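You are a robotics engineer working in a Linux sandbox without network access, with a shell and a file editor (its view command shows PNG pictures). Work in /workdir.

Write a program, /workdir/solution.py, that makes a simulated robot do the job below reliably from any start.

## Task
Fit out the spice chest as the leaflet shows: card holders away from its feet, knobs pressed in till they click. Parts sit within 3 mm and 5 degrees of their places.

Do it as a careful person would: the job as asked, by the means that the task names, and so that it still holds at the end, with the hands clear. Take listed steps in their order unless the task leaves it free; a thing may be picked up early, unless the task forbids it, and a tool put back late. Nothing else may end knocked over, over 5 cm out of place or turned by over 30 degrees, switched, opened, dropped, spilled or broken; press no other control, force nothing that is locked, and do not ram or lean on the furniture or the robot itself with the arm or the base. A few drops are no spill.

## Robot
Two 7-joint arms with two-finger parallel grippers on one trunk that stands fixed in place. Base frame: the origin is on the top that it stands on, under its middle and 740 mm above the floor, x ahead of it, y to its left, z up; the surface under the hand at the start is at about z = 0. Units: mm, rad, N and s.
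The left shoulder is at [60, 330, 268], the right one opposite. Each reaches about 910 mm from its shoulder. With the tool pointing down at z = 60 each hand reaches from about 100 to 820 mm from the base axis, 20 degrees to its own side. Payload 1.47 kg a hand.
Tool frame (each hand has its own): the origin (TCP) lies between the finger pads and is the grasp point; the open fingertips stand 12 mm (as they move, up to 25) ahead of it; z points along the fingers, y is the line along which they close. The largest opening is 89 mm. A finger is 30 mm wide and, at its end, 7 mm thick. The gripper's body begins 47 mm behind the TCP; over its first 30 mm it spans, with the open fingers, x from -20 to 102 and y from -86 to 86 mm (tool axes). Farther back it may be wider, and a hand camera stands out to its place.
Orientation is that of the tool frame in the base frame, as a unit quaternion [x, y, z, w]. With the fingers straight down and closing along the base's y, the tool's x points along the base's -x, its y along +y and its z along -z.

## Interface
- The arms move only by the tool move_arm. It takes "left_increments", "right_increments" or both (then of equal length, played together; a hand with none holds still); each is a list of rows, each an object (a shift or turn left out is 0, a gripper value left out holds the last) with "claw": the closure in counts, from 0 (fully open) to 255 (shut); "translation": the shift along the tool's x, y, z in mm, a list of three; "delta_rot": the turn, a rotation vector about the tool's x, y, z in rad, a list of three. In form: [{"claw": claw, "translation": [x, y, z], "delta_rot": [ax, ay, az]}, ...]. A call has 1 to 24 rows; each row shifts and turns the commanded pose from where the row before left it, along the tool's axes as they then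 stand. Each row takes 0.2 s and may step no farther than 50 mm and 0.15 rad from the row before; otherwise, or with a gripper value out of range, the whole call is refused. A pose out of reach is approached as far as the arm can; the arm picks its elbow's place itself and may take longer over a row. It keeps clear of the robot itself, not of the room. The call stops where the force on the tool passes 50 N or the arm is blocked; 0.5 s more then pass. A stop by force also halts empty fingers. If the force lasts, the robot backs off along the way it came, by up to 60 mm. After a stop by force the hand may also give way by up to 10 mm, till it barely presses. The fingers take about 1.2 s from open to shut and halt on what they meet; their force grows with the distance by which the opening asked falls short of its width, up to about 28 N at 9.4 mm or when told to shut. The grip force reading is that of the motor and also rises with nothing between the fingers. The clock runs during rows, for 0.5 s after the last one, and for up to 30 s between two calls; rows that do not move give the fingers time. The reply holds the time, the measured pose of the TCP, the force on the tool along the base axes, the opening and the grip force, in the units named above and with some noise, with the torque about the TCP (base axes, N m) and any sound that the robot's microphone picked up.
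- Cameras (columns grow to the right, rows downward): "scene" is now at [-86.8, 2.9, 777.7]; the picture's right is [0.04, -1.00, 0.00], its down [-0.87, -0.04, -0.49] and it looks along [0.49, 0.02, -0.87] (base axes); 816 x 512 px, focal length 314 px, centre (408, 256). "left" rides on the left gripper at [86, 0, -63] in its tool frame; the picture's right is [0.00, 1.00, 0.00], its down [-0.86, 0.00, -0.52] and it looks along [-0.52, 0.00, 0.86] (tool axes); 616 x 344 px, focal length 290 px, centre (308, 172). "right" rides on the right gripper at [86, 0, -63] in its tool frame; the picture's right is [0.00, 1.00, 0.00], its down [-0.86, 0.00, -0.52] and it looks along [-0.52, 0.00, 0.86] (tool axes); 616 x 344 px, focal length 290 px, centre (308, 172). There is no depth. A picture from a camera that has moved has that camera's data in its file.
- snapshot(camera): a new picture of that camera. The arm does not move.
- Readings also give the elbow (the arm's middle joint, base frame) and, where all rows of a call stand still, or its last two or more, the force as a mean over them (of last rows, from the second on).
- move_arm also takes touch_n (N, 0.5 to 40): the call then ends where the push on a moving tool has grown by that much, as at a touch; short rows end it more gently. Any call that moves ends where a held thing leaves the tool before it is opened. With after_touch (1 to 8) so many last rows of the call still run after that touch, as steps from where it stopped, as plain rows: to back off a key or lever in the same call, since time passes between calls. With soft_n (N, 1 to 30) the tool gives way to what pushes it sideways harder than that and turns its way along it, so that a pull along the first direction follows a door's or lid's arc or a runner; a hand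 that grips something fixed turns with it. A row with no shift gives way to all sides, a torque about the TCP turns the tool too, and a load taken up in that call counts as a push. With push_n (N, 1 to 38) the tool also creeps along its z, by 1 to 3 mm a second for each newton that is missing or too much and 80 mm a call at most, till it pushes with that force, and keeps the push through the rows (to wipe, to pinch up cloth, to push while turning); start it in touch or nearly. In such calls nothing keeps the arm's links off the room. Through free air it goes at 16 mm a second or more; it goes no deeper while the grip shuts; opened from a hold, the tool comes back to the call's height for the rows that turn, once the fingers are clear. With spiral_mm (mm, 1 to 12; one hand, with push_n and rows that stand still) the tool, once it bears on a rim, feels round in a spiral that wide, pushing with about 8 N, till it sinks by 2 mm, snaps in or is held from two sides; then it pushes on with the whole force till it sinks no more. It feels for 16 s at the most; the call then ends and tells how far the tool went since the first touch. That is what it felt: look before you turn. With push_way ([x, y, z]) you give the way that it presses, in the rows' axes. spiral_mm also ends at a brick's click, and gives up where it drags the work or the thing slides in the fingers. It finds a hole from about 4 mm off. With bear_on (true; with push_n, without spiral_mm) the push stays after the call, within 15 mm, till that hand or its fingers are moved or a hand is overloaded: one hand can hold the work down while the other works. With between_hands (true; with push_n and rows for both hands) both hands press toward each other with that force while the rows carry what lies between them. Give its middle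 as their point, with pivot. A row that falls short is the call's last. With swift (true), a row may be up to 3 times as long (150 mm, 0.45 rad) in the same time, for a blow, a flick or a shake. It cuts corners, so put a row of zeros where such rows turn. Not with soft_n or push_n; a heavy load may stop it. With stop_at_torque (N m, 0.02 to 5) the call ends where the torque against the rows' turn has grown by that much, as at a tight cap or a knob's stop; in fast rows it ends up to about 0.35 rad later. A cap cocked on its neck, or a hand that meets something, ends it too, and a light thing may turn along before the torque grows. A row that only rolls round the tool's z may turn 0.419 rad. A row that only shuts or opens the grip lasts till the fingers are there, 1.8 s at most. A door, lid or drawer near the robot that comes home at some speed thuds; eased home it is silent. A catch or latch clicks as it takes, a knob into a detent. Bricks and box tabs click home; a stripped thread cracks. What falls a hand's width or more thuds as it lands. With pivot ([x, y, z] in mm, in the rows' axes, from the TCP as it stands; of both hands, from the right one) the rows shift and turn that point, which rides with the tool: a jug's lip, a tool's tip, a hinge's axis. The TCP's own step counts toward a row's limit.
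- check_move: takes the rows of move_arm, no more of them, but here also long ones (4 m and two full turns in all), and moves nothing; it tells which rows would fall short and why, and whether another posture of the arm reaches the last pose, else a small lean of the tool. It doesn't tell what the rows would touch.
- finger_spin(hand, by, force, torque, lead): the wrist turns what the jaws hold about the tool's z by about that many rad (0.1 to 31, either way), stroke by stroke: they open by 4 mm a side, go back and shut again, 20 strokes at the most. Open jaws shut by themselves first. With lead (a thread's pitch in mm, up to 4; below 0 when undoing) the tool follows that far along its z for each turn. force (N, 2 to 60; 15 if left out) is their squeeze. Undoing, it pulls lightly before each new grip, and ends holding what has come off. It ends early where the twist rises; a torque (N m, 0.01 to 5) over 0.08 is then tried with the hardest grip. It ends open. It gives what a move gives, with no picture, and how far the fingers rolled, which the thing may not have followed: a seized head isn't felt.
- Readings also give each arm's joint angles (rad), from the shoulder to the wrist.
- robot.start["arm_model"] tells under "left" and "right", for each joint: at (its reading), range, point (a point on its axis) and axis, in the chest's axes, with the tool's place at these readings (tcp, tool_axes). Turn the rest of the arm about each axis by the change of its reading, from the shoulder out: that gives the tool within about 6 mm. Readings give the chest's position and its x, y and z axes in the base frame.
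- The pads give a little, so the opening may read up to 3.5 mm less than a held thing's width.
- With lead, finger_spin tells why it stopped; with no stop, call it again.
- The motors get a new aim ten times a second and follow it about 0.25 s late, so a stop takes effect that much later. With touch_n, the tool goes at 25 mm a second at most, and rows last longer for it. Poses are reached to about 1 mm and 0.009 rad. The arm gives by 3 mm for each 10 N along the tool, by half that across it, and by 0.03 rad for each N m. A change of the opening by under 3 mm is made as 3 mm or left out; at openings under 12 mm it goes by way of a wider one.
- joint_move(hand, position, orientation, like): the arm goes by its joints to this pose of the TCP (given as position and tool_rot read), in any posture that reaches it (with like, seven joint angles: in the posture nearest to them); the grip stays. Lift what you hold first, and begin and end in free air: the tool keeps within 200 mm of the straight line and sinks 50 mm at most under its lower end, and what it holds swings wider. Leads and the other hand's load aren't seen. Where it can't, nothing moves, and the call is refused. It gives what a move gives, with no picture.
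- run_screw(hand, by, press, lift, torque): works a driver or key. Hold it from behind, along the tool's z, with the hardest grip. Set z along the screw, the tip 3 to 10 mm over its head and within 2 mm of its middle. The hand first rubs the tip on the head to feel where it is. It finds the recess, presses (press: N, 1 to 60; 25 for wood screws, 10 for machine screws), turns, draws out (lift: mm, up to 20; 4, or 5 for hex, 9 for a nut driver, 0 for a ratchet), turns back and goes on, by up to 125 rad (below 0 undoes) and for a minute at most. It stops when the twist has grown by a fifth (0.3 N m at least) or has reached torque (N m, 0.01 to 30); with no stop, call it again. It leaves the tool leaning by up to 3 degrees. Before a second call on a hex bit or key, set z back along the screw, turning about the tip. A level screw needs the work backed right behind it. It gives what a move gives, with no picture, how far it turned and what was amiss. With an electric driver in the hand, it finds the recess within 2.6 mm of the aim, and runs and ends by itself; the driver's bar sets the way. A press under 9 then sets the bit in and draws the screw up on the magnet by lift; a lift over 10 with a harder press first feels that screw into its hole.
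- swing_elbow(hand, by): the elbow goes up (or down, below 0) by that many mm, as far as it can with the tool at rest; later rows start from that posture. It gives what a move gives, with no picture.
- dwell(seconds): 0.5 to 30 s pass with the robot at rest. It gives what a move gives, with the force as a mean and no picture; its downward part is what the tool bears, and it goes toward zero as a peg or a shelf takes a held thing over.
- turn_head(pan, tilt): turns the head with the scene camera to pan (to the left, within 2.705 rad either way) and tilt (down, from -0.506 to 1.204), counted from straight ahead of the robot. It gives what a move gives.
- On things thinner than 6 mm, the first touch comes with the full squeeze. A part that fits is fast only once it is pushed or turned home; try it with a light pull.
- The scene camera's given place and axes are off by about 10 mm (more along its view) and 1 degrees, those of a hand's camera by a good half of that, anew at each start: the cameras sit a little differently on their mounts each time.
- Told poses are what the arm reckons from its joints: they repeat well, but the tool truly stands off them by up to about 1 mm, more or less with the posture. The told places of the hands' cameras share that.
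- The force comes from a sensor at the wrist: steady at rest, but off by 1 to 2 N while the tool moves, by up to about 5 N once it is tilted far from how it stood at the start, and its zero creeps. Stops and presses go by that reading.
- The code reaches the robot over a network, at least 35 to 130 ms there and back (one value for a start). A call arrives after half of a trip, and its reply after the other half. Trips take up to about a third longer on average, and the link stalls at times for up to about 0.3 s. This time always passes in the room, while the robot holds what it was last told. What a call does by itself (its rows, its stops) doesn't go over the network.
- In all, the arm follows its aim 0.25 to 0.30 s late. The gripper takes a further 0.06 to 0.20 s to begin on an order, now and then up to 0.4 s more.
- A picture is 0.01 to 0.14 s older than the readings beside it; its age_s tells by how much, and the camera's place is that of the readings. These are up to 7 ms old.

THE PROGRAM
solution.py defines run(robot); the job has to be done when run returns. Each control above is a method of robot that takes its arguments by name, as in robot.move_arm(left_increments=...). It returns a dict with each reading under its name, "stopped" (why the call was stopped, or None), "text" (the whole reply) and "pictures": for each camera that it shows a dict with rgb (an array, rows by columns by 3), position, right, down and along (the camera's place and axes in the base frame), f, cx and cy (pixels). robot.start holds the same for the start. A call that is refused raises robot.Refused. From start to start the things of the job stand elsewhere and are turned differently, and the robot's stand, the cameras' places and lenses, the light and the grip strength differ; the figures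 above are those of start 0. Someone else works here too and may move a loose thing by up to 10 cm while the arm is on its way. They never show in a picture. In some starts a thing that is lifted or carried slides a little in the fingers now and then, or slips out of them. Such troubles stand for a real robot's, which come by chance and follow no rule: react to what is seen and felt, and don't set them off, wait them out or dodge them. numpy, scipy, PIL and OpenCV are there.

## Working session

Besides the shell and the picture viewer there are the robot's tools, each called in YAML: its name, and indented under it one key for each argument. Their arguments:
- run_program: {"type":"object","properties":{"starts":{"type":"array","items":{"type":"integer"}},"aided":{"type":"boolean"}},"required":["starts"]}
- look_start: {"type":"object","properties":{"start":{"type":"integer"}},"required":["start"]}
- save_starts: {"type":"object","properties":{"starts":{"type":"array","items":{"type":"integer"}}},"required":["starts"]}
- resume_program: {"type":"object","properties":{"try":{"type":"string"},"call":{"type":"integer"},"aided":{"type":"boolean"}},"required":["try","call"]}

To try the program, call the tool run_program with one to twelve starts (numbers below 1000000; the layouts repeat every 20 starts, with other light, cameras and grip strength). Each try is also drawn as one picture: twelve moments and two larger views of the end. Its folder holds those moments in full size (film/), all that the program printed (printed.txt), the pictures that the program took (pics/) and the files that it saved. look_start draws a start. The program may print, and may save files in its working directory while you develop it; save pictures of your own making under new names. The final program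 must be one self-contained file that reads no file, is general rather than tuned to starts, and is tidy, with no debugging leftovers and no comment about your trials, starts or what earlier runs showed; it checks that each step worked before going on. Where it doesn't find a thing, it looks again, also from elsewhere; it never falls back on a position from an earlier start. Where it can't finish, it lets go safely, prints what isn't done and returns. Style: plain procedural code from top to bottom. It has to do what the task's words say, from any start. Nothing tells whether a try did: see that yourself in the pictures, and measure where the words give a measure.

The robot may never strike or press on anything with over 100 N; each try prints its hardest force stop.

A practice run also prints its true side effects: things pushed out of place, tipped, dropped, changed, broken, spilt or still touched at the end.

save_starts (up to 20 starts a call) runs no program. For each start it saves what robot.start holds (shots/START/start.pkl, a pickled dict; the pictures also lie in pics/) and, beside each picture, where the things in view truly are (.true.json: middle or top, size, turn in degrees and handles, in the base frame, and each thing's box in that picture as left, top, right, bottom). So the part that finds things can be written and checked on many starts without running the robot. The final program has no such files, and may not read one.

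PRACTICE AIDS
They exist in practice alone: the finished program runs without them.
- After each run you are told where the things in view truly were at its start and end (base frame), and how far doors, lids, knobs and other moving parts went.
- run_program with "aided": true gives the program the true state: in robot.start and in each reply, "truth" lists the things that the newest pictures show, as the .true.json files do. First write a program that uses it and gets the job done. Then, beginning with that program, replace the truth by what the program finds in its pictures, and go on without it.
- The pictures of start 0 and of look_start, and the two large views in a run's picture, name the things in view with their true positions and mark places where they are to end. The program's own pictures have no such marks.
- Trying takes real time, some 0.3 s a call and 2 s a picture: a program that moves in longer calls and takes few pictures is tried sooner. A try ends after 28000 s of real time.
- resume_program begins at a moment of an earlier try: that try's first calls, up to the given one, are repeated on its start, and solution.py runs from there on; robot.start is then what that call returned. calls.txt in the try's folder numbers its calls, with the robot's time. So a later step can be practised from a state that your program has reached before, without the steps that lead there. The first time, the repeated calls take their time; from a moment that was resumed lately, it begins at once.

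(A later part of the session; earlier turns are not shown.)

run_program:
  starts: [1002,1003,1006,1007,1008,1011,1013,1014,1015,1016,1017,1019]

```text
start 1002: the program ran to its end; ended at 1633 s after 923 calls; force stops 0; side effects: none; picture: runs/047_start1002/film.png
truly, at the start (base frame, mm): long divider middle [135.0, 145.0, 43.0], turned 0.0 degrees; short divider middle [135.0, 15.0, 43.0], turned 0.0 degrees; short divider middle [135.0, 80.0, 43.0], turned 0.0 degrees; deep drawer middle [526.0, -139.0, 37.0], turned -158.0 degrees; deep drawer middle [599.0, -30.0, 37.0], turned 88.0 degrees; deep drawer middle [847.0, 216.0, 37.0], turned -87.0 degrees; shallow drawer middle [683.0, 316.0, 37.0], turned 11.0 degrees; shallow drawer middle [785.0, -86.0, 37.0], turned -4.0 degrees; shallow drawer middle [760.0, 16.0, 37.0], turned 133.0 degrees; turned knob middle [390.0, 167.0, 8.0], turned -86.0 degrees; turned knob middle [561.0, 186.0, 8.0], turned 169.0 degrees; turned knob middle [762.0, 163.0, 8.0], turned 18.0 degrees; turned knob middle [291.0, 198.0, 8.0], turned 153.0 degrees; turned knob middle [677.0, 126.0, 8.0], turned 66.0 degrees; turned knob middle [842.0, 124.0, 8.0], turned 84.0 degrees; leaflet middle [394.0, 341.0, 133.0], turned 2.0 degrees
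truly, at the end (base frame, mm): long divider middle [399.0, 48.0, 42.0], turned 0.0 degrees; short divider middle [369.0, 40.0, 42.0], turned 90.0 degrees; short divider middle [429.0, 40.0, 42.0], turned 90.0 degrees; deep drawer middle [340.0, 14.0, 42.0], turned 0.0 degrees; deep drawer middle [399.0, 14.0, 42.0], turned 0.0 degrees; deep drawer middle [459.0, 14.0, 42.0], turned 0.0 degrees; shallow drawer middle [459.0, 74.0, 42.0], turned 0.0 degrees; shallow drawer middle [340.0, 74.0, 42.0], turned 0.0 degrees; shallow drawer middle [399.0, 74.0, 42.0], turned 0.0 degrees; turned knob middle [459.0, 10.0, 86.0], turned -103.0 degrees; turned knob middle [340.0, 70.0, 86.0], turned -104.0 degrees; turned knob middle [459.0, 70.0, 86.0], turned -103.0 degrees; turned knob middle [340.0, 10.0, 86.0], turned -135.0 degrees; turned knob middle [399.0, 70.0, 86.0], turned -164.0 degrees; turned knob middle [399.0, 10.0, 86.0], turned 165.0 degrees
Trying again: the fingers did not get hold of the knob.
Trying again: the fingers did not get hold of the knob.
The chest is fitted out.

start 1003: the program ran to its end; ended at 1576 s after 909 calls; force stops 0; side effects: none; picture: runs/047_start1003/film.png
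truly, at the start (base frame, mm): long divider middle [135.0, 145.0, 43.0], turned 0.0 degrees; short divider middle [135.0, 15.0, 43.0], turned 0.0 degrees; short divider middle [135.0, 80.0, 43.0], turned 0.0 degrees; deep drawer middle [623.0, 25.0, 37.0], turned 72.0 degrees; deep drawer middle [725.0, 10.0, 37.0], turned -173.0 degrees; deep drawer middle [878.0, 169.0, 37.0], turned 72.0 degrees; shallow drawer middle [299.0, 157.0, 37.0], turned -4.0 degrees; shallow drawer middle [791.0, 218.0, 37.0], turned -94.0 degrees; shallow drawer middle [710.0, 90.0, 37.0], turned -4.0 degrees; turned knob middle [609.0, -76.0, 8.0], turned -45.0 degrees; turned knob middle [769.0, 279.0, 8.0], turned -19.0 degrees; turned knob middle [857.0, 58.0, 8.0], turned 54.0 degrees; turned knob middle [579.0, 122.0, 8.0], turned 62.0 degrees; turned knob middle [708.0, -50.0, 8.0], turned 36.0 degrees; turned knob middle [638.0, -40.0, 8.0], turned 173.0 degrees; leaflet middle [352.0, 333.0, 133.0], turned -1.0 degrees
truly, at the end (base frame, mm): long divider middle [400.0, 47.0, 42.0], turned 0.0 degrees; short divider middle [370.0, 40.0, 42.0], turned 90.0 degrees; short divider middle [430.0, 40.0, 42.0], turned 90.0 degrees; deep drawer middle [400.0, 14.0, 42.0], turned 0.0 degrees; deep drawer middle [460.0, 14.0, 42.0], turned 0.0 degrees; deep drawer middle [341.0, 14.0, 42.0], turned 0.0 degrees; shallow drawer middle [341.0, 73.0, 42.0], turned 0.0 degrees; shallow drawer middle [400.0, 74.0, 42.0], turned 0.0 degrees; shallow drawer middle [460.0, 73.0, 42.0], turned 0.0 degrees; turned knob middle [460.0, 10.0, 86.0], turned -136.0 degrees; turned knob middle [341.0, 69.0, 86.0], turned -105.0 degrees; turned knob middle [460.0, 69.0, 86.0], turned -106.0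 degrees; turned knob middle [400.0, 70.0, 86.0], turned -134.0 degrees; turned knob middle [400.0, 10.0, 86.0], turned -165.0 degrees; turned knob middle [341.0, 10.0, 86.0], turned -166.0 degrees
Trying again: the fingers did not get hold of the knob.
Trying again: the knob does not go in.
The chest is fitted out.

start 1006: the program ran to its end; ended at 1586 s after 939 calls; force stops 0; side effects: none; picture: runs/047_start1006/film.png
truly, at the start (base frame, mm): long divider middle [345.0, 565.0, 43.0], turned -90.0 degrees; short divider middle [280.0, 565.0, 43.0], turned -90.0 degrees; deep drawer middle [289.0, 107.0, 37.0], turned -88.0 degrees; deep drawer middle [92.0, 107.0, 37.0], turned -68.0 degrees; deep drawer middle [144.0, -179.0, 37.0], turned -131.0 degrees; shallow drawer middle [388.0, 357.0, 37.0], turned 94.0 degrees; shallow drawer middle [218.0, 25.0, 37.0], turned -73.0 degrees; shallow drawer middle [420.0, -162.0, 37.0], turned -132.0 degrees; turned knob middle [416.0, -17.0, 25.0], turned -74.0 degrees; turned knob middle [113.0, 200.0, 8.0], turned 115.0 degrees; turned knob middle [386.0, 106.0, 8.0], turned 148.0 degrees; turned knob middle [436.0, -81.0, 8.0], turned -67.0 degrees; turned knob middle [505.0, 52.0, 8.0], turned -22.0 degrees; turned knob middle [355.0, 168.0, 8.0], turned 64.0 degrees; leaflet middle [537.0, 357.0, 133.0], turned -91.0 degrees; spice chest middle [238.0, 300.0, 42.0], turned -90.0 degrees
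truly, at the end (base frame, mm): long divider middle [248.0, 301.0, 42.0], turned 90.0 degrees; short divider middle [240.0, 331.0, 42.0], turned 0.0 degrees; short divider middle [240.0, 271.0, 42.0], turned 0.0 degrees; deep drawer middle [215.0, 360.0, 42.0], turned -90.0 degrees; deep drawer middle [214.0, 240.0, 42.0], turned -90.0 degrees; deep drawer middle [215.0, 300.0, 42.0], turned -90.0 degrees; shallow drawer middle [274.0, 360.0, 42.0], turned -90.0 degrees; shallow drawer middle [274.0, 240.0, 42.0], turned -90.0 degrees; shallow drawer middle [274.0, 301.0, 42.0], turned -90.0 degrees; turned knob middle [211.0, 360.0, 86.0], turned 110.0 degrees; turned knob middle [211.0, 301.0, 86.0], turned -44.0 degrees; turned knob middle [270.0, 240.0, 86.0], turned -77.0 degrees; turned knob middle [210.0, 240.0, 86.0], turned -41.0 degrees; turned knob middle [270.0, 301.0, 86.0], turned -45.0 degrees; turned knob middle [270.0, 360.0, 86.0], turned 59.0 degrees
Trying again: the deep drawer slipped out of the fingers.
Trying again: the deep drawer slipped out of the fingers.
Trying again: the knob slipped out of the fingers.
The chest is fitted out.

start 1007: the program ran to its end; ended at 1435 s after 809 calls; force stops 0; side effects: none; picture: runs/047_start1007/film.png
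truly, at the start (base frame, mm): long divider middle [135.0, 145.0, 43.0], turned 0.0 degrees; short divider middle [135.0, 15.0, 43.0], turned 0.0 degrees; short divider middle [135.0, 80.0, 43.0], turned 0.0 degrees; deep drawer middle [586.0, 8.0, 37.0], turned 25.0 degrees; deep drawer middle [568.0, -146.0, 37.0], turned -157.0 degrees; deep drawer middle [832.0, -85.0, 37.0], turned -62.0 degrees; shallow drawer middle [677.0, 332.0, 37.0], turned 7.0 degrees; shallow drawer middle [565.0, 110.0, 37.0], turned 105.0 degrees; shallow drawer middle [716.0, 8.0, 37.0], turned -33.0 degrees; turned knob middle [514.0, -74.0, 8.0], turned -71.0 degrees; turned knob middle [811.0, 203.0, 8.0], turned -140.0 degrees; turned knob middle [763.0, 246.0, 8.0], turned 78.0 degrees; turned knob middle [649.0, 105.0, 8.0], turned -65.0 degrees; turned knob middle [826.0, 159.0, 8.0], turned 103.0 degrees; turned knob middle [538.0, 187.0, 8.0], turned 175.0 degrees; leaflet middle [360.0, 326.0, 133.0], turned -2.0 degrees
truly, at the end (base frame, mm): long divider middle [400.0, 48.0, 42.0], turned 0.0 degrees; short divider middle [370.0, 40.0, 42.0], turned 90.0 degrees; short divider middle [430.0, 40.0, 42.0], turned 90.0 degrees; deep drawer middle [460.0, 14.0, 42.0], turned 0.0 degrees; deep drawer middle [340.0, 14.0, 42.0], turned 0.0 degrees; deep drawer middle [400.0, 14.0, 42.0], turned 0.0 degrees; shallow drawer middle [460.0, 74.0, 42.0], turned 0.0 degrees; shallow drawer middle [400.0, 74.0, 42.0], turned 0.0 degrees; shallow drawer middle [340.0, 74.0, 42.0], turned 0.0 degrees; turned knob middle [400.0, 10.0, 86.0], turned 166.0 degrees; turned knob middle [400.0, 70.0, 86.0], turned -135.0 degrees; turned knob middle [460.0, 10.0, 86.0], turned -105.0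 degrees; turned knob middle [340.0, 10.0, 86.0], turned 166.0 degrees; turned knob middle [340.0, 70.0, 86.0], turned -135.0 degrees; turned knob middle [460.0, 70.0, 86.0], turned -134.0 degrees
The chest is fitted out.

start 1008: the program ran to its end; ended at 1516 s after 865 calls; force stops 0; side effects: none; picture: runs/047_start1008/film.png
truly, at the start (base frame, mm): long divider middle [679.0, 332.0, 43.0], turned -135.0 degrees; short divider middle [587.0, 424.0, 43.0], turned -135.0 degrees; short divider middle [633.0, 378.0, 43.0], turned -135.0 degrees; deep drawer middle [208.0, 240.0, 37.0], turned 85.0 degrees; deep drawer middle [188.0, 30.0, 37.0], turned -27.0 degrees; deep drawer middle [108.0, -135.0, 37.0], turned -150.0 degrees; shallow drawer middle [466.0, 43.0, 37.0], turned 47.0 degrees; shallow drawer middle [295.0, 55.0, 37.0], turned 71.0 degrees; shallow drawer middle [125.0, 95.0, 37.0], turned 146.0 degrees; turned knob middle [367.0, -162.0, 8.0], turned -87.0 degrees; turned knob middle [236.0, -75.0, 8.0], turned -85.0 degrees; turned knob middle [419.0, -162.0, 9.0], turned 71.0 degrees; turned knob middle [386.0, -199.0, 8.0], turned -137.0 degrees; turned knob middle [334.0, -219.0, 8.0], turned -156.0 degrees; turned knob middle [261.0, -191.0, 8.0], turned -105.0 degrees; spice chest middle [416.0, 221.0, 42.0], turned -135.0 degrees
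truly, at the end (base frame, mm): long divider middle [423.0, 214.0, 42.0], turned -135.0 degrees; short divider middle [439.0, 241.0, 42.0], turned -45.0 degrees; short divider middle [396.0, 199.0, 42.0], turned -45.0 degrees; deep drawer middle [442.0, 281.0, 42.0], turned -135.0 degrees; deep drawer middle [400.0, 239.0, 42.0], turned -135.0 degrees; deep drawer middle [357.0, 196.0, 42.0], turned -135.0 degrees; shallow drawer middle [399.0, 154.0, 42.0], turned -135.0 degrees; shallow drawer middle [442.0, 196.0, 42.0], turned -135.0 degrees; shallow drawer middle [485.0, 238.0, 42.0], turned -135.0 degrees; turned knob middle [355.0, 199.0, 86.0], turned 179.0 degrees; turned knob middle [440.0, 199.0, 86.0], turned 59.0 degrees; turned knob middle [482.0, 241.0, 86.0], turned 151.0 degrees; turned knob middle [440.0, 283.0, 86.0], turned -151.0 degrees; turned knob middle [397.0, 157.0, 86.0], turned 151.0 degrees; turned knob middle [397.0, 241.0, 86.0], turned 150.0 degrees
Trying again: the deep drawer is no longer where it was.
Trying again: the deep drawer is no longer where it was.
The chest is fitted out.

start 1011: the program ran to its end; ended at 1396 s after 766 calls; force stops 0; side effects: none; picture: runs/047_start1011/film.png
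truly, at the start (base frame, mm): long divider middle [135.0, 145.0, 43.0], turned 0.0 degrees; short divider middle [135.0, 15.0, 43.0], turned 0.0 degrees; short divider middle [135.0, 80.0, 43.0], turned 0.0 degrees; deep drawer middle [395.0, -166.0, 37.0], turned 109.0 degrees; deep drawer middle [768.0, 364.0, 37.0], turned 162.0 degrees; deep drawer middle [747.0, -57.0, 37.0], turned 14.0 degrees; shallow drawer middle [558.0, -100.0, 37.0], turned 19.0 degrees; shallow drawer middle [839.0, 116.0, 37.0], turned -56.0 degrees; shallow drawer middle [568.0, -17.0, 37.0], turned 55.0 degrees; turned knob middle [410.0, -76.0, 8.0], turned -160.0 degrees; turned knob middle [551.0, 104.0, 8.0], turned -154.0 degrees; turned knob middle [583.0, 191.0, 8.0], turned 41.0 degrees; turned knob middle [811.0, 210.0, 8.0], turned -45.0 degrees; turned knob middle [683.0, 285.0, 8.0], turned 122.0 degrees; turned knob middle [398.0, 186.0, 8.0], turned 174.0 degrees; leaflet middle [366.0, 333.0, 133.0], turned 3.0 degrees
truly, at the end (base frame, mm): long divider middle [401.0, 48.0, 42.0], turned 0.0 degrees; short divider middle [371.0, 40.0, 42.0], turned 90.0 degrees; short divider middle [430.0, 40.0, 42.0], turned 90.0 degrees; deep drawer middle [341.0, 14.0, 42.0], turned 0.0 degrees; deep drawer middle [461.0, 14.0, 42.0], turned 0.0 degrees; deep drawer middle [400.0, 14.0, 42.0], turned 0.0 degrees; shallow drawer middle [341.0, 74.0, 42.0], turned 0.0 degrees; shallow drawer middle [401.0, 74.0, 42.0], turned 0.0 degrees; shallow drawer middle [460.0, 74.0, 42.0], turned 0.0 degrees; turned knob middle [341.0, 10.0, 86.0], turned -165.0 degrees; turned knob middle [460.0, 70.0, 86.0], turned -104.0 degrees; turned knob middle [401.0, 70.0, 86.0], turned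 -43.0 degrees; turned knob middle [461.0, 10.0, 86.0], turned -134.0 degrees; turned knob middle [341.0, 70.0, 86.0], turned -76.0 degrees; turned knob middle [400.0, 10.0, 86.0], turned 164.0 degrees
Trying again: the shallow drawer is no longer where it was.
The chest is fitted out.

start 1013: the program ran to its end; ended at 1153 s after 669 calls; force stops 0; side effects: none; picture: runs/047_start1013/film.png
truly, at the start (base frame, mm): long divider middle [714.0, 297.0, 43.0], turned -135.0 degrees; short divider middle [622.0, 389.0, 43.0], turned -135.0 degrees; short divider middle [668.0, 343.0, 43.0], turned -135.0 degrees; deep drawer middle [301.0, 79.0, 37.0], turned -131.0 degrees; deep drawer middle [247.0, 18.0, 37.0], turned -136.0 degrees; deep drawer middle [120.0, 7.0, 37.0], turned -127.0 degrees; shallow drawer middle [236.0, 207.0, 37.0], turned -46.0 degrees; shallow drawer middle [302.0, -52.0, 37.0], turned -135.0 degrees; shallow drawer middle [374.0, -275.0, 37.0], turned -54.0 degrees; turned knob middle [213.0, -140.0, 8.0], turned -40.0 degrees; turned knob middle [465.0, -173.0, 8.0], turned -108.0 degrees; turned knob middle [417.0, -31.0, 8.0], turned -144.0 degrees; turned knob middle [344.0, -20.0, 8.0], turned -39.0 degrees; turned knob middle [277.0, -103.0, 8.0], turned -45.0 degrees; turned knob middle [366.0, 43.0, 8.0], turned -49.0 degrees; spice chest middle [451.0, 185.0, 42.0], turned -135.0 degrees
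truly, at the end (base frame, mm): long divider middle [458.0, 178.0, 42.0], turned 45.0 degrees; short divider middle [474.0, 205.0, 42.0], turned -45.0 degrees; short divider middle [432.0, 163.0, 42.0], turned -45.0 degrees; deep drawer middle [477.0, 245.0, 42.0], turned -135.0 degrees; deep drawer middle [435.0, 202.0, 42.0], turned -135.0 degrees; deep drawer middle [392.0, 160.0, 42.0], turned -135.0 degrees; shallow drawer middle [435.0, 118.0, 42.0], turned -135.0 degrees; shallow drawer middle [519.0, 202.0, 42.0], turned -135.0 degrees; shallow drawer middle [477.0, 160.0, 42.0], turned -135.0 degrees; turned knob middle [517.0, 205.0, 86.0], turned 86.0 degrees; turned knob middle [390.0, 163.0, 86.0], turned 150.0 degrees; turned knob middle [432.0, 121.0, 86.0], turned 150.0 degrees; turned knob middle [432.0, 205.0, 86.0], turned 90.0 degrees; turned knob middle [474.0, 163.0, 86.0], turned -120.0 degrees; turned knob middle [474.0, 247.0, 86.0], turned 30.0 degrees
Trying again: the shallow drawer is no longer where it was.
The chest is fitted out.

start 1014: the program ran to its end; ended at 1411 s after 762 calls; force stops 0; side effects: none; picture: runs/047_start1014/film.png
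truly, at the start (base frame, mm): long divider middle [714.0, 297.0, 43.0], turned -135.0 degrees; short divider middle [622.0, 389.0, 43.0], turned -135.0 degrees; short divider middle [668.0, 343.0, 43.0], turned -135.0 degrees; deep drawer middle [305.0, 55.0, 37.0], turned -132.0 degrees; deep drawer middle [240.0, 142.0, 37.0], turned 150.0 degrees; deep drawer middle [209.0, -102.0, 37.0], turned 148.0 degrees; shallow drawer middle [424.0, -19.0, 37.0], turned -115.0 degrees; shallow drawer middle [415.0, -283.0, 37.0], turned 25.0 degrees; shallow drawer middle [298.0, -60.0, 37.0], turned 75.0 degrees; turned knob middle [254.0, -9.0, 8.0], turned -177.0 degrees; turned knob middle [210.0, 19.0, 8.0], turned 125.0 degrees; turned knob middle [496.0, 73.0, 8.0], turned -27.0 degrees; turned knob middle [340.0, -202.0, 8.0], turned -92.0 degrees; turned knob middle [346.0, -254.0, 8.0], turned 27.0 degrees; turned knob middle [276.0, -147.0, 8.0], turned 30.0 degrees; spice chest middle [451.0, 185.0, 42.0], turned -135.0 degrees
truly, at the end (base frame, mm): long divider middle [458.0, 179.0, 42.0], turned -135.0 degrees; short divider middle [474.0, 205.0, 42.0], turned -45.0 degrees; short divider middle [432.0, 163.0, 42.0], turned -45.0 degrees; deep drawer middle [392.0, 160.0, 42.0], turned -135.0 degrees; deep drawer middle [476.0, 245.0, 42.0], turned -135.0 degrees; deep drawer middle [434.0, 202.0, 42.0], turned -135.0 degrees; shallow drawer middle [519.0, 202.0, 42.0], turned -135.0 degrees; shallow drawer middle [477.0, 160.0, 42.0], turned -135.0 degrees; shallow drawer middle [434.0, 118.0, 42.0], turned -135.0 degrees; turned knob middle [474.0, 248.0, 86.0], turned 180.0 degrees; turned knob middle [474.0, 163.0, 86.0], turned 60.0 degrees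; turned knob middle [432.0, 121.0, 86.0], turned 120.0 degrees; turned knob middle [432.0, 205.0, 86.0], turned 28.0 degrees; turned knob middle [389.0, 163.0, 86.0], turned 90.0 degrees; turned knob middle [516.0, 205.0, 86.0], turned 31.0 degrees
Trying again: the knob has slid too far in the fingers.
The chest is fitted out.

start 1015: the program ran to its end; ended at 1415 s after 824 calls; force stops 0; side effects: none; picture: runs/047_start1015/film.png
truly, at the start (base frame, mm): long divider middle [714.0, 297.0, 43.0], turned -135.0 degrees; short divider middle [622.0, 389.0, 43.0], turned -135.0 degrees; short divider middle [668.0, 343.0, 43.0], turned -135.0 degrees; deep drawer middle [322.0, 77.0, 37.0], turned -141.0 degrees; deep drawer middle [264.0, -43.0, 37.0], turned 33.0 degrees; deep drawer middle [154.0, 215.0, 37.0], turned -96.0 degrees; shallow drawer middle [358.0, 9.0, 37.0], turned -139.0 degrees; shallow drawer middle [509.0, -149.0, 37.0], turned 70.0 degrees; shallow drawer middle [326.0, -258.0, 37.0], turned -145.0 degrees; turned knob middle [441.0, 21.0, 8.0], turned -64.0 degrees; turned knob middle [161.0, -160.0, 8.0], turned -69.0 degrees; turned knob middle [221.0, -99.0, 8.0], turned 28.0 degrees; turned knob middle [218.0, -172.0, 8.0], turned -73.0 degrees; turned knob middle [307.0, -186.0, 8.0], turned -87.0 degrees; turned knob middle [462.0, -21.0, 8.0], turned -56.0 degrees; spice chest middle [451.0, 185.0, 42.0], turned -135.0 degrees
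truly, at the end (base frame, mm): long divider middle [458.0, 178.0, 42.0], turned -135.0 degrees; short divider middle [474.0, 205.0, 42.0], turned -45.0 degrees; short divider middle [432.0, 163.0, 42.0], turned -45.0 degrees; deep drawer middle [477.0, 245.0, 42.0], turned -135.0 degrees; deep drawer middle [435.0, 202.0, 42.0], turned -135.0 degrees; deep drawer middle [392.0, 159.0, 42.0], turned -135.0 degrees; shallow drawer middle [477.0, 160.0, 42.0], turned -135.0 degrees; shallow drawer middle [435.0, 117.0, 42.0], turned -135.0 degrees; shallow drawer middle [519.0, 203.0, 42.0], turned -135.0 degrees; turned knob middle [475.0, 163.0, 86.0], turned 120.0 degrees; turned knob middle [432.0, 205.0, 86.0], turned 151.0 degrees; turned knob middle [474.0, 248.0, 86.0], turned 31.0 degrees; turned knob middle [516.0, 206.0, 86.0], turned -91.0 degrees; turned knob middle [389.0, 162.0, 86.0], turned 60.0 degrees; turned knob middle [432.0, 120.0, 86.0], turned -126.0 degrees
Trying again: the deep drawer is no longer where it was.
Trying again: the knob slipped out of the fingers.
Trying again: the knob has slid too far in the fingers.
Trying again: the knob slipped out of the fingers.
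The chest is fitted out.

start 1016: the program ran to its end; ended at 1547 s after 853 calls; force stops 0; side effects: none; picture: runs/047_start1016/film.png
truly, at the start (base frame, mm): long divider middle [135.0, 145.0, 43.0], turned 0.0 degrees; short divider middle [135.0, 15.0, 43.0], turned 0.0 degrees; short divider middle [135.0, 80.0, 43.0], turned 0.0 degrees; deep drawer middle [533.0, -157.0, 37.0], turned 61.0 degrees; deep drawer middle [841.0, 229.0, 37.0], turned 105.0 degrees; deep drawer middle [680.0, -72.0, 37.0], turned 161.0 degrees; shallow drawer middle [538.0, 169.0, 37.0], turned -12.0 degrees; shallow drawer middle [650.0, 59.0, 37.0], turned -163.0 degrees; shallow drawer middle [563.0, 34.0, 37.0], turned 16.0 degrees; turned knob middle [644.0, 279.0, 8.0], turned 136.0 degrees; turned knob middle [777.0, 20.0, 8.0], turned 117.0 degrees; turned knob middle [859.0, 104.0, 8.0], turned 61.0 degrees; turned knob middle [302.0, 180.0, 8.0], turned 55.0 degrees; turned knob middle [437.0, 153.0, 8.0], turned -4.0 degrees; turned knob middle [580.0, 99.0, 8.0], turned 89.0 degrees; spice chest middle [400.0, 38.0, 42.0], turned 0.0 degrees
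truly, at the end (base frame, mm): long divider middle [400.0, 48.0, 42.0], turned 0.0 degrees; short divider middle [370.0, 40.0, 42.0], turned 90.0 degrees; short divider middle [430.0, 40.0, 42.0], turned 90.0 degrees; deep drawer middle [400.0, 14.0, 42.0], turned 0.0 degrees; deep drawer middle [340.0, 14.0, 42.0], turned 0.0 degrees; deep drawer middle [460.0, 14.0, 42.0], turned 0.0 degrees; shallow drawer middle [340.0, 74.0, 42.0], turned 0.0 degrees; shallow drawer middle [400.0, 74.0, 42.0], turned 0.0 degrees; shallow drawer middle [460.0, 74.0, 42.0], turned 0.0 degrees; turned knob middle [400.0, 10.0, 86.0], turned 165.0 degrees; turned knob middle [340.0, 70.0, 86.0], turned -105.0 degrees; turned knob middle [460.0, 10.0, 86.0], turned -105.0 degrees; turned knob middle [400.0, 70.0, 86.0], turned -135.0 degrees; turned knob middle [460.0, 70.0, 86.0], turned -73.0 degrees; turned knob middle [340.0, 10.0, 86.0], turned -136.0 degrees
Trying again: the short divider slipped out of the fingers.
Trying again: the deep drawer slipped out of the fingers.
The chest is fitted out.

start 1017: the program ran to its end; ended at 1495 s after 764 calls; force stops 0; side effects: none; picture: runs/047_start1017/film.png
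truly, at the start (base frame, mm): long divider middle [135.0, 145.0, 43.0], turned 0.0 degrees; short divider middle [135.0, 15.0, 43.0], turned 0.0 degrees; short divider middle [135.0, 80.0, 43.0], turned 0.0 degrees; deep drawer middle [606.0, -143.0, 37.0], turned -78.0 degrees; deep drawer middle [623.0, -36.0, 37.0], turned 10.0 degrees; deep drawer middle [823.0, 234.0, 37.0], turned 137.0 degrees; shallow drawer middle [592.0, 110.0, 37.0], turned -99.0 degrees; shallow drawer middle [664.0, 367.0, 37.0], turned 158.0 degrees; shallow drawer middle [675.0, 102.0, 37.0], turned -150.0 degrees; turned knob middle [641.0, 292.0, 8.0], turned -17.0 degrees; turned knob middle [798.0, 90.0, 8.0], turned -44.0 degrees; turned knob middle [692.0, -47.0, 8.0], turned 57.0 degrees; turned knob middle [742.0, 105.0, 8.0], turned 99.0 degrees; turned knob middle [770.0, 16.0, 8.0], turned 3.0 degrees; turned knob middle [517.0, 152.0, 8.0], turned 16.0 degrees; leaflet middle [373.0, 336.0, 133.0], turned 8.0 degrees
truly, at the end (base frame, mm): long divider middle [400.0, 48.0, 42.0], turned 0.0 degrees; short divider middle [370.0, 40.0, 42.0], turned 90.0 degrees; short divider middle [430.0, 40.0, 42.0], turned 90.0 degrees; deep drawer middle [400.0, 14.0, 42.0], turned 0.0 degrees; deep drawer middle [340.0, 14.0, 42.0], turned 0.0 degrees; deep drawer middle [460.0, 14.0, 42.0], turned 0.0 degrees; shallow drawer middle [340.0, 74.0, 42.0], turned 0.0 degrees; shallow drawer middle [460.0, 74.0, 42.0], turned 0.0 degrees; shallow drawer middle [401.0, 74.0, 42.0], turned 0.0 degrees; turned knob middle [341.0, 70.0, 86.0], turned -75.0 degrees; turned knob middle [460.0, 10.0, 86.0], turned -76.0 degrees; turned knob middle [460.0, 70.0, 86.0], turned -107.0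 degrees; turned knob middle [340.0, 10.0, 86.0], turned -137.0 degrees; turned knob middle [401.0, 70.0, 86.0], turned -136.0 degrees; turned knob middle [400.0, 10.0, 86.0], turned 164.0 degrees
The chest is fitted out.

start 1019: the program ran to its end; ended at 1433 s after 810 calls; force stops 0; side effects: none; picture: runs/047_start1019/film.png
truly, at the start (base frame, mm): long divider middle [714.0, 297.0, 43.0], turned -135.0 degrees; short divider middle [622.0, 389.0, 43.0], turned -135.0 degrees; short divider middle [668.0, 343.0, 43.0], turned -135.0 degrees; deep drawer middle [180.0, 249.0, 37.0], turned 164.0 degrees; deep drawer middle [196.0, 3.0, 37.0], turned -59.0 degrees; deep drawer middle [95.0, -138.0, 37.0], turned -32.0 degrees; shallow drawer middle [618.0, 162.0, 37.0], turned 58.0 degrees; shallow drawer middle [402.0, 12.0, 37.0], turned -121.0 degrees; shallow drawer middle [247.0, -100.0, 37.0], turned 160.0 degrees; turned knob middle [298.0, 43.0, 8.0], turned 65.0 degrees; turned knob middle [287.0, -227.0, 8.0], turned -166.0 degrees; turned knob middle [379.0, -239.0, 8.0], turned 11.0 degrees; turned knob middle [282.0, 182.0, 8.0], turned 149.0 degrees; turned knob middle [337.0, -50.0, 8.0], turned -65.0 degrees; turned knob middle [313.0, -196.0, 8.0], turned -97.0 degrees; spice chest middle [451.0, 185.0, 42.0], turned -135.0 degrees
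truly, at the end (base frame, mm): long divider middle [458.0, 178.0, 42.0], turned -135.0 degrees; short divider middle [474.0, 205.0, 42.0], turned -45.0 degrees; short divider middle [432.0, 163.0, 42.0], turned -45.0 degrees; deep drawer middle [392.0, 160.0, 42.0], turned -135.0 degrees; deep drawer middle [434.0, 202.0, 42.0], turned -135.0 degrees; deep drawer middle [477.0, 245.0, 42.0], turned -135.0 degrees; shallow drawer middle [434.0, 118.0, 42.0], turned -135.0 degrees; shallow drawer middle [477.0, 160.0, 42.0], turned -135.0 degrees; shallow drawer middle [520.0, 202.0, 42.0], turned -135.0 degrees; turned knob middle [431.0, 205.0, 86.0], turned 150.0 degrees; turned knob middle [389.0, 163.0, 86.0], turned 150.0 degrees; turned knob middle [474.0, 247.0, 86.0], turned 150.0 degrees; turned knob middle [432.0, 121.0, 86.0], turned 121.0 degrees; turned knob middle [474.0, 163.0, 86.0], turned 59.0 degrees; turned knob middle [517.0, 205.0, 86.0], turned 150.0 degrees
Trying again: the deep drawer slipped out of the fingers.
Trying again: the shallow drawer is no longer where it was.
The chest is fitted out.
```

```bash
cd /workdir; cmp solution.py /tmp/final_047.py && echo "solution.py is the build that ran"; ls runs/047_start1002 runs/047_start1002/film; for d in runs/047_*; do echo "$d: $(tr '\n' '|' < $d/printed.txt)"; done; tail -3 runs/047_start1002/calls.txt
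```

```text
solution.py is the build that ran
runs/047_start1002:
calls.txt
film
film.png
pics
printed.txt
solution.py

runs/047_start1002/film:
00_0s.png
01_97s.png
02_165s.png
03_291s.png
04_492s.png
05_622s.png
06_783s.png
07_907s.png
08_1132s.png
09_1365s.png
10_1480s.png
11_1633s.png
runs/047_start1002: Trying again: the fingers did not get hold of the knob.|Trying again: the fingers did not get hold of the knob.|The chest is fitted out.|
runs/047_start1003: Trying again: the fingers did not get hold of the knob.|Trying again: the knob does not go in.|The chest is fitted out.|
runs/047_start1006: Trying again: the deep drawer slipped out of the fingers.|Trying again: the deep drawer slipped out of the fingers.|Trying again: the knob slipped out of the fingers.|The chest is fitted out.|
runs/047_start1007: The chest is fitted out.|
runs/047_start1008: Trying again: the deep drawer is no longer where it was.|Trying again: the deep drawer is no longer where it was.|The chest is fitted out.|
runs/047_start1011: Trying again: the shallow drawer is no longer where it was.|The chest is fitted out.|
runs/047_start1013: Trying again: the shallow drawer is no longer where it was.|The chest is fitted out.|
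runs/047_start1014: Trying again: the knob has slid too far in the fingers.|The chest is fitted out.|
runs/047_start1015: Trying again: the deep drawer is no longer where it was.|Trying again: the knob slipped out of the fingers.|Trying again: the knob has slid too far in the fingers.|Trying again: the knob slipped out of the fingers.|The chest is fitted out.|
runs/047_start1016: Trying again: the short divider slipped out of the fingers.|Trying again: the deep drawer slipped out of the fingers.|The chest is fitted out.|
runs/047_start1017: The chest is fitted out.|
runs/047_start1019: Trying again: the deep drawer slipped out of the fingers.|Trying again: the shallow drawer is no longer where it was.|The chest is fitted out.|
921 1628.6 s move_arm
922 1630.9 s joint_move
923 1633.1 s joint_move
```

View /workdir/runs/047_start1016/film.png

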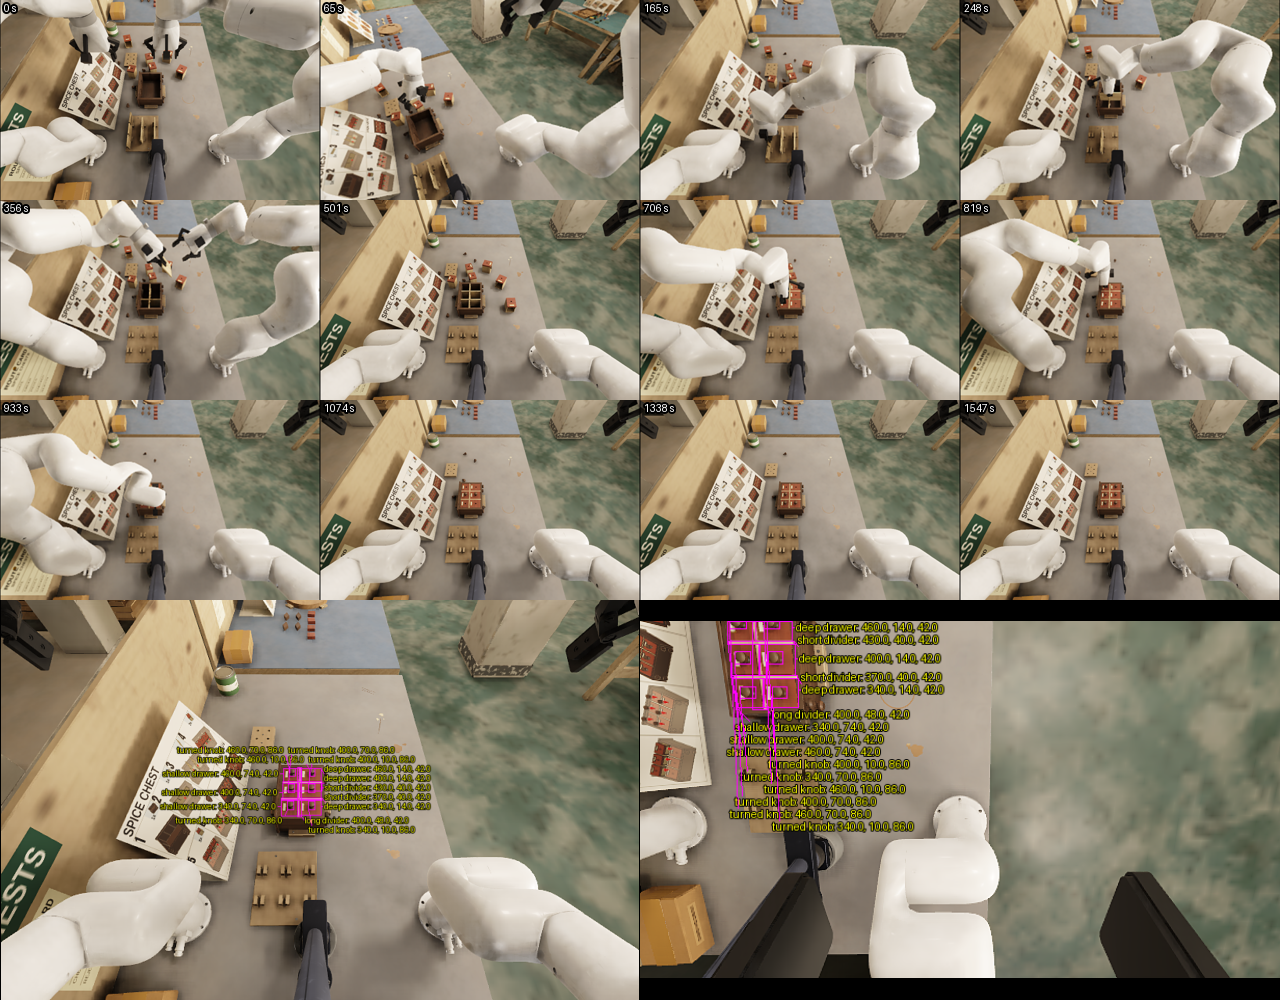

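```bash
cd /workdir; cat > /tmp/m.py <<'E'
import numpy as np, glob
from PIL import Image, ImageDraw
# true end poses as reported by run 047: chest (x,y,yaw); long, 2 short, 3 deep, 3 shallow (x,y,yaw; all z=42); 6 knobs (x,y; all z=86)
D={
1002:((400,38,0),"399 48 0 369 40 90 429 40 90 340 14 0 399 14 0 459 14 0 459 74 0 340 74 0 399 74 0","459 10 340 70 459 70 340 10 399 70 399 10"),
1003:((400,38,0),"400 47 0 370 40 90 430 40 90 400 14 0 460 14 0 341 14 0 341 73 0 400 74 0 460 73 0","460 10 341 69 460 69 400 70 400 10 341 10"),
1006:((238,300,-90),"248 301 90 240 331 0 240 271 0 215 360 -90 214 240 -90 215 300 -90 274 360 -90 274 240 -90 274 301 -90","211 360 211 301 270 240 210 240 270 301 270 360"),
1007:((400,38,0),"400 48 0 370 40 90 430 40 90 460 14 0 340 14 0 400 14 0 460 74 0 400 74 0 340 74 0","400 10 400 70 460 10 340 10 340 70 460 70"),
1008:((416,221,-135),"423 214 -135 439 241 -45 396 199 -45 442 281 -135 400 239 -135 357 196 -135 399 154 -135 442 196 -135 485 238 -135","355 199 440 199 482 241 440 283 397 157 397 241"),
1011:((400,38,0),"401 48 0 371 40 90 430 40 90 341 14 0 461 14 0 400 14 0 341 74 0 401 74 0 460 74 0","341 10 460 70 401 70 461 10 341 70 400 10"),
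1013:((451,185,-135),"458 178 45 474 205 -45 432 163 -45 477 245 -135 435 202 -135 392 160 -135 435 118 -135 519 202 -135 477 160 -135","517 205 390 163 432 121 432 205 474 163 474 247"),
1014:((451,185,-135),"458 179 -135 474 205 -45 432 163 -45 392 160 -135 476 245 -135 434 202 -135 519 202 -135 477 160 -135 434 118 -135","474 248 474 163 432 121 432 205 389 163 516 205"),
1015:((451,185,-135),"458 178 -135 474 205 -45 432 163 -45 477 245 -135 435 202 -135 392 159 -135 477 160 -135 435 117 -135 519 203 -135","475 163 432 205 474 248 516 206 389 162 432 120"),
1016:((400,38,0),"400 48 0 370 40 90 430 40 90 400 14 0 340 14 0 460 14 0 340 74 0 400 74 0 460 74 0","400 10 340 70 460 10 400 70 460 70 340 10"),
1017:((400,38,0),"400 48 0 370 40 90 430 40 90 400 14 0 340 14 0 460 14 0 340 74 0 460 74 0 401 74 0","341 70 460 10 460 70 340 10 401 70 400 10"),
1019:((451,185,-135),"458 178 -135 474 205 -45 432 163 -45 392 160 -135 434 202 -135 477 245 -135 434 118 -135 477 160 -135 520 202 -135","431 205 389 163 474 247 432 121 474 163 517 205")}
G=[([(0,10)],0,180),([(-30,2),(30,2)],90,360),([(x,-24) for x in(-60,0,60)],0,360),([(x,36) for x in(-60,0,60)],0,360),([(x,y) for x in(-60,0,60) for y in(-28,32)],None,0)]
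for s,(c,a,k) in D.items():
    a=np.array(a.split(),float).reshape(-1,3); k=np.c_[np.array(k.split(),float).reshape(-1,2),np.zeros(6)]; P=np.vstack([a,k]); t=np.radians(c[2])
    L=(P[:,:2]-c[:2])@np.array([[np.cos(t),-np.sin(t)],[np.sin(t),np.cos(t)]]); i=0; mm=deg=0; full=True
    for pl,yaw,per in G:
        d=np.linalg.norm(L[i:i+len(pl),None]-np.array(pl),axis=2); mm=max(mm,d.min(1).max()); full&=len(set(d.argmin(1)))==len(pl)
        if per: deg=max(deg,np.abs((P[i:i+len(pl),2]-c[2]-yaw+per/2)%per-per/2).max())
        i+=len(pl)
    print(s,'every place filled' if full else 'MISSING','worst %.1f mm, %.0f deg'%(mm,deg))
W=Image.new('RGB',(4*450,3*420))
for n,s in enumerate(D):
    im=Image.open(sorted(glob.glob(f'runs/047_start{s}/film/*.png'))[-1]).convert('RGB'); w,h=im.size
    im=im.crop((int(w*.22),int(h*.22),int(w*.62),int(h*.82))).resize((450,420),Image.BICUBIC); ImageDraw.Draw(im).text((5,5),str(s),fill=(255,255,0)); W.paste(im,(n%4*450,n//4*420))
W.save('pics/ends047.png')
E
python3 /tmp/m.py; grep -l "may not be home\|Stopped" runs/047_*/printed.txt || echo "no try printed a missing click or a stop"
```

```text
1002 every place filled worst 1.0 mm, 0 deg
1003 every place filled worst 1.4 mm, 0 deg
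1006 every place filled worst 1.4 mm, 0 deg
1007 every place filled worst 0.0 mm, 0 deg
1008 every place filled worst 1.5 mm, 0 deg
1011 every place filled worst 1.0 mm, 0 deg
1013 every place filled worst 1.4 mm, 0 deg
1014 every place filled worst 1.3 mm, 0 deg
1015 every place filled worst 1.5 mm, 0 deg
1016 every place filled worst 0.0 mm, 0 deg
1017 every place filled worst 1.0 mm, 0 deg
1019 every place filled worst 1.3 mm, 0 deg
no try printed a missing click or a stop
```

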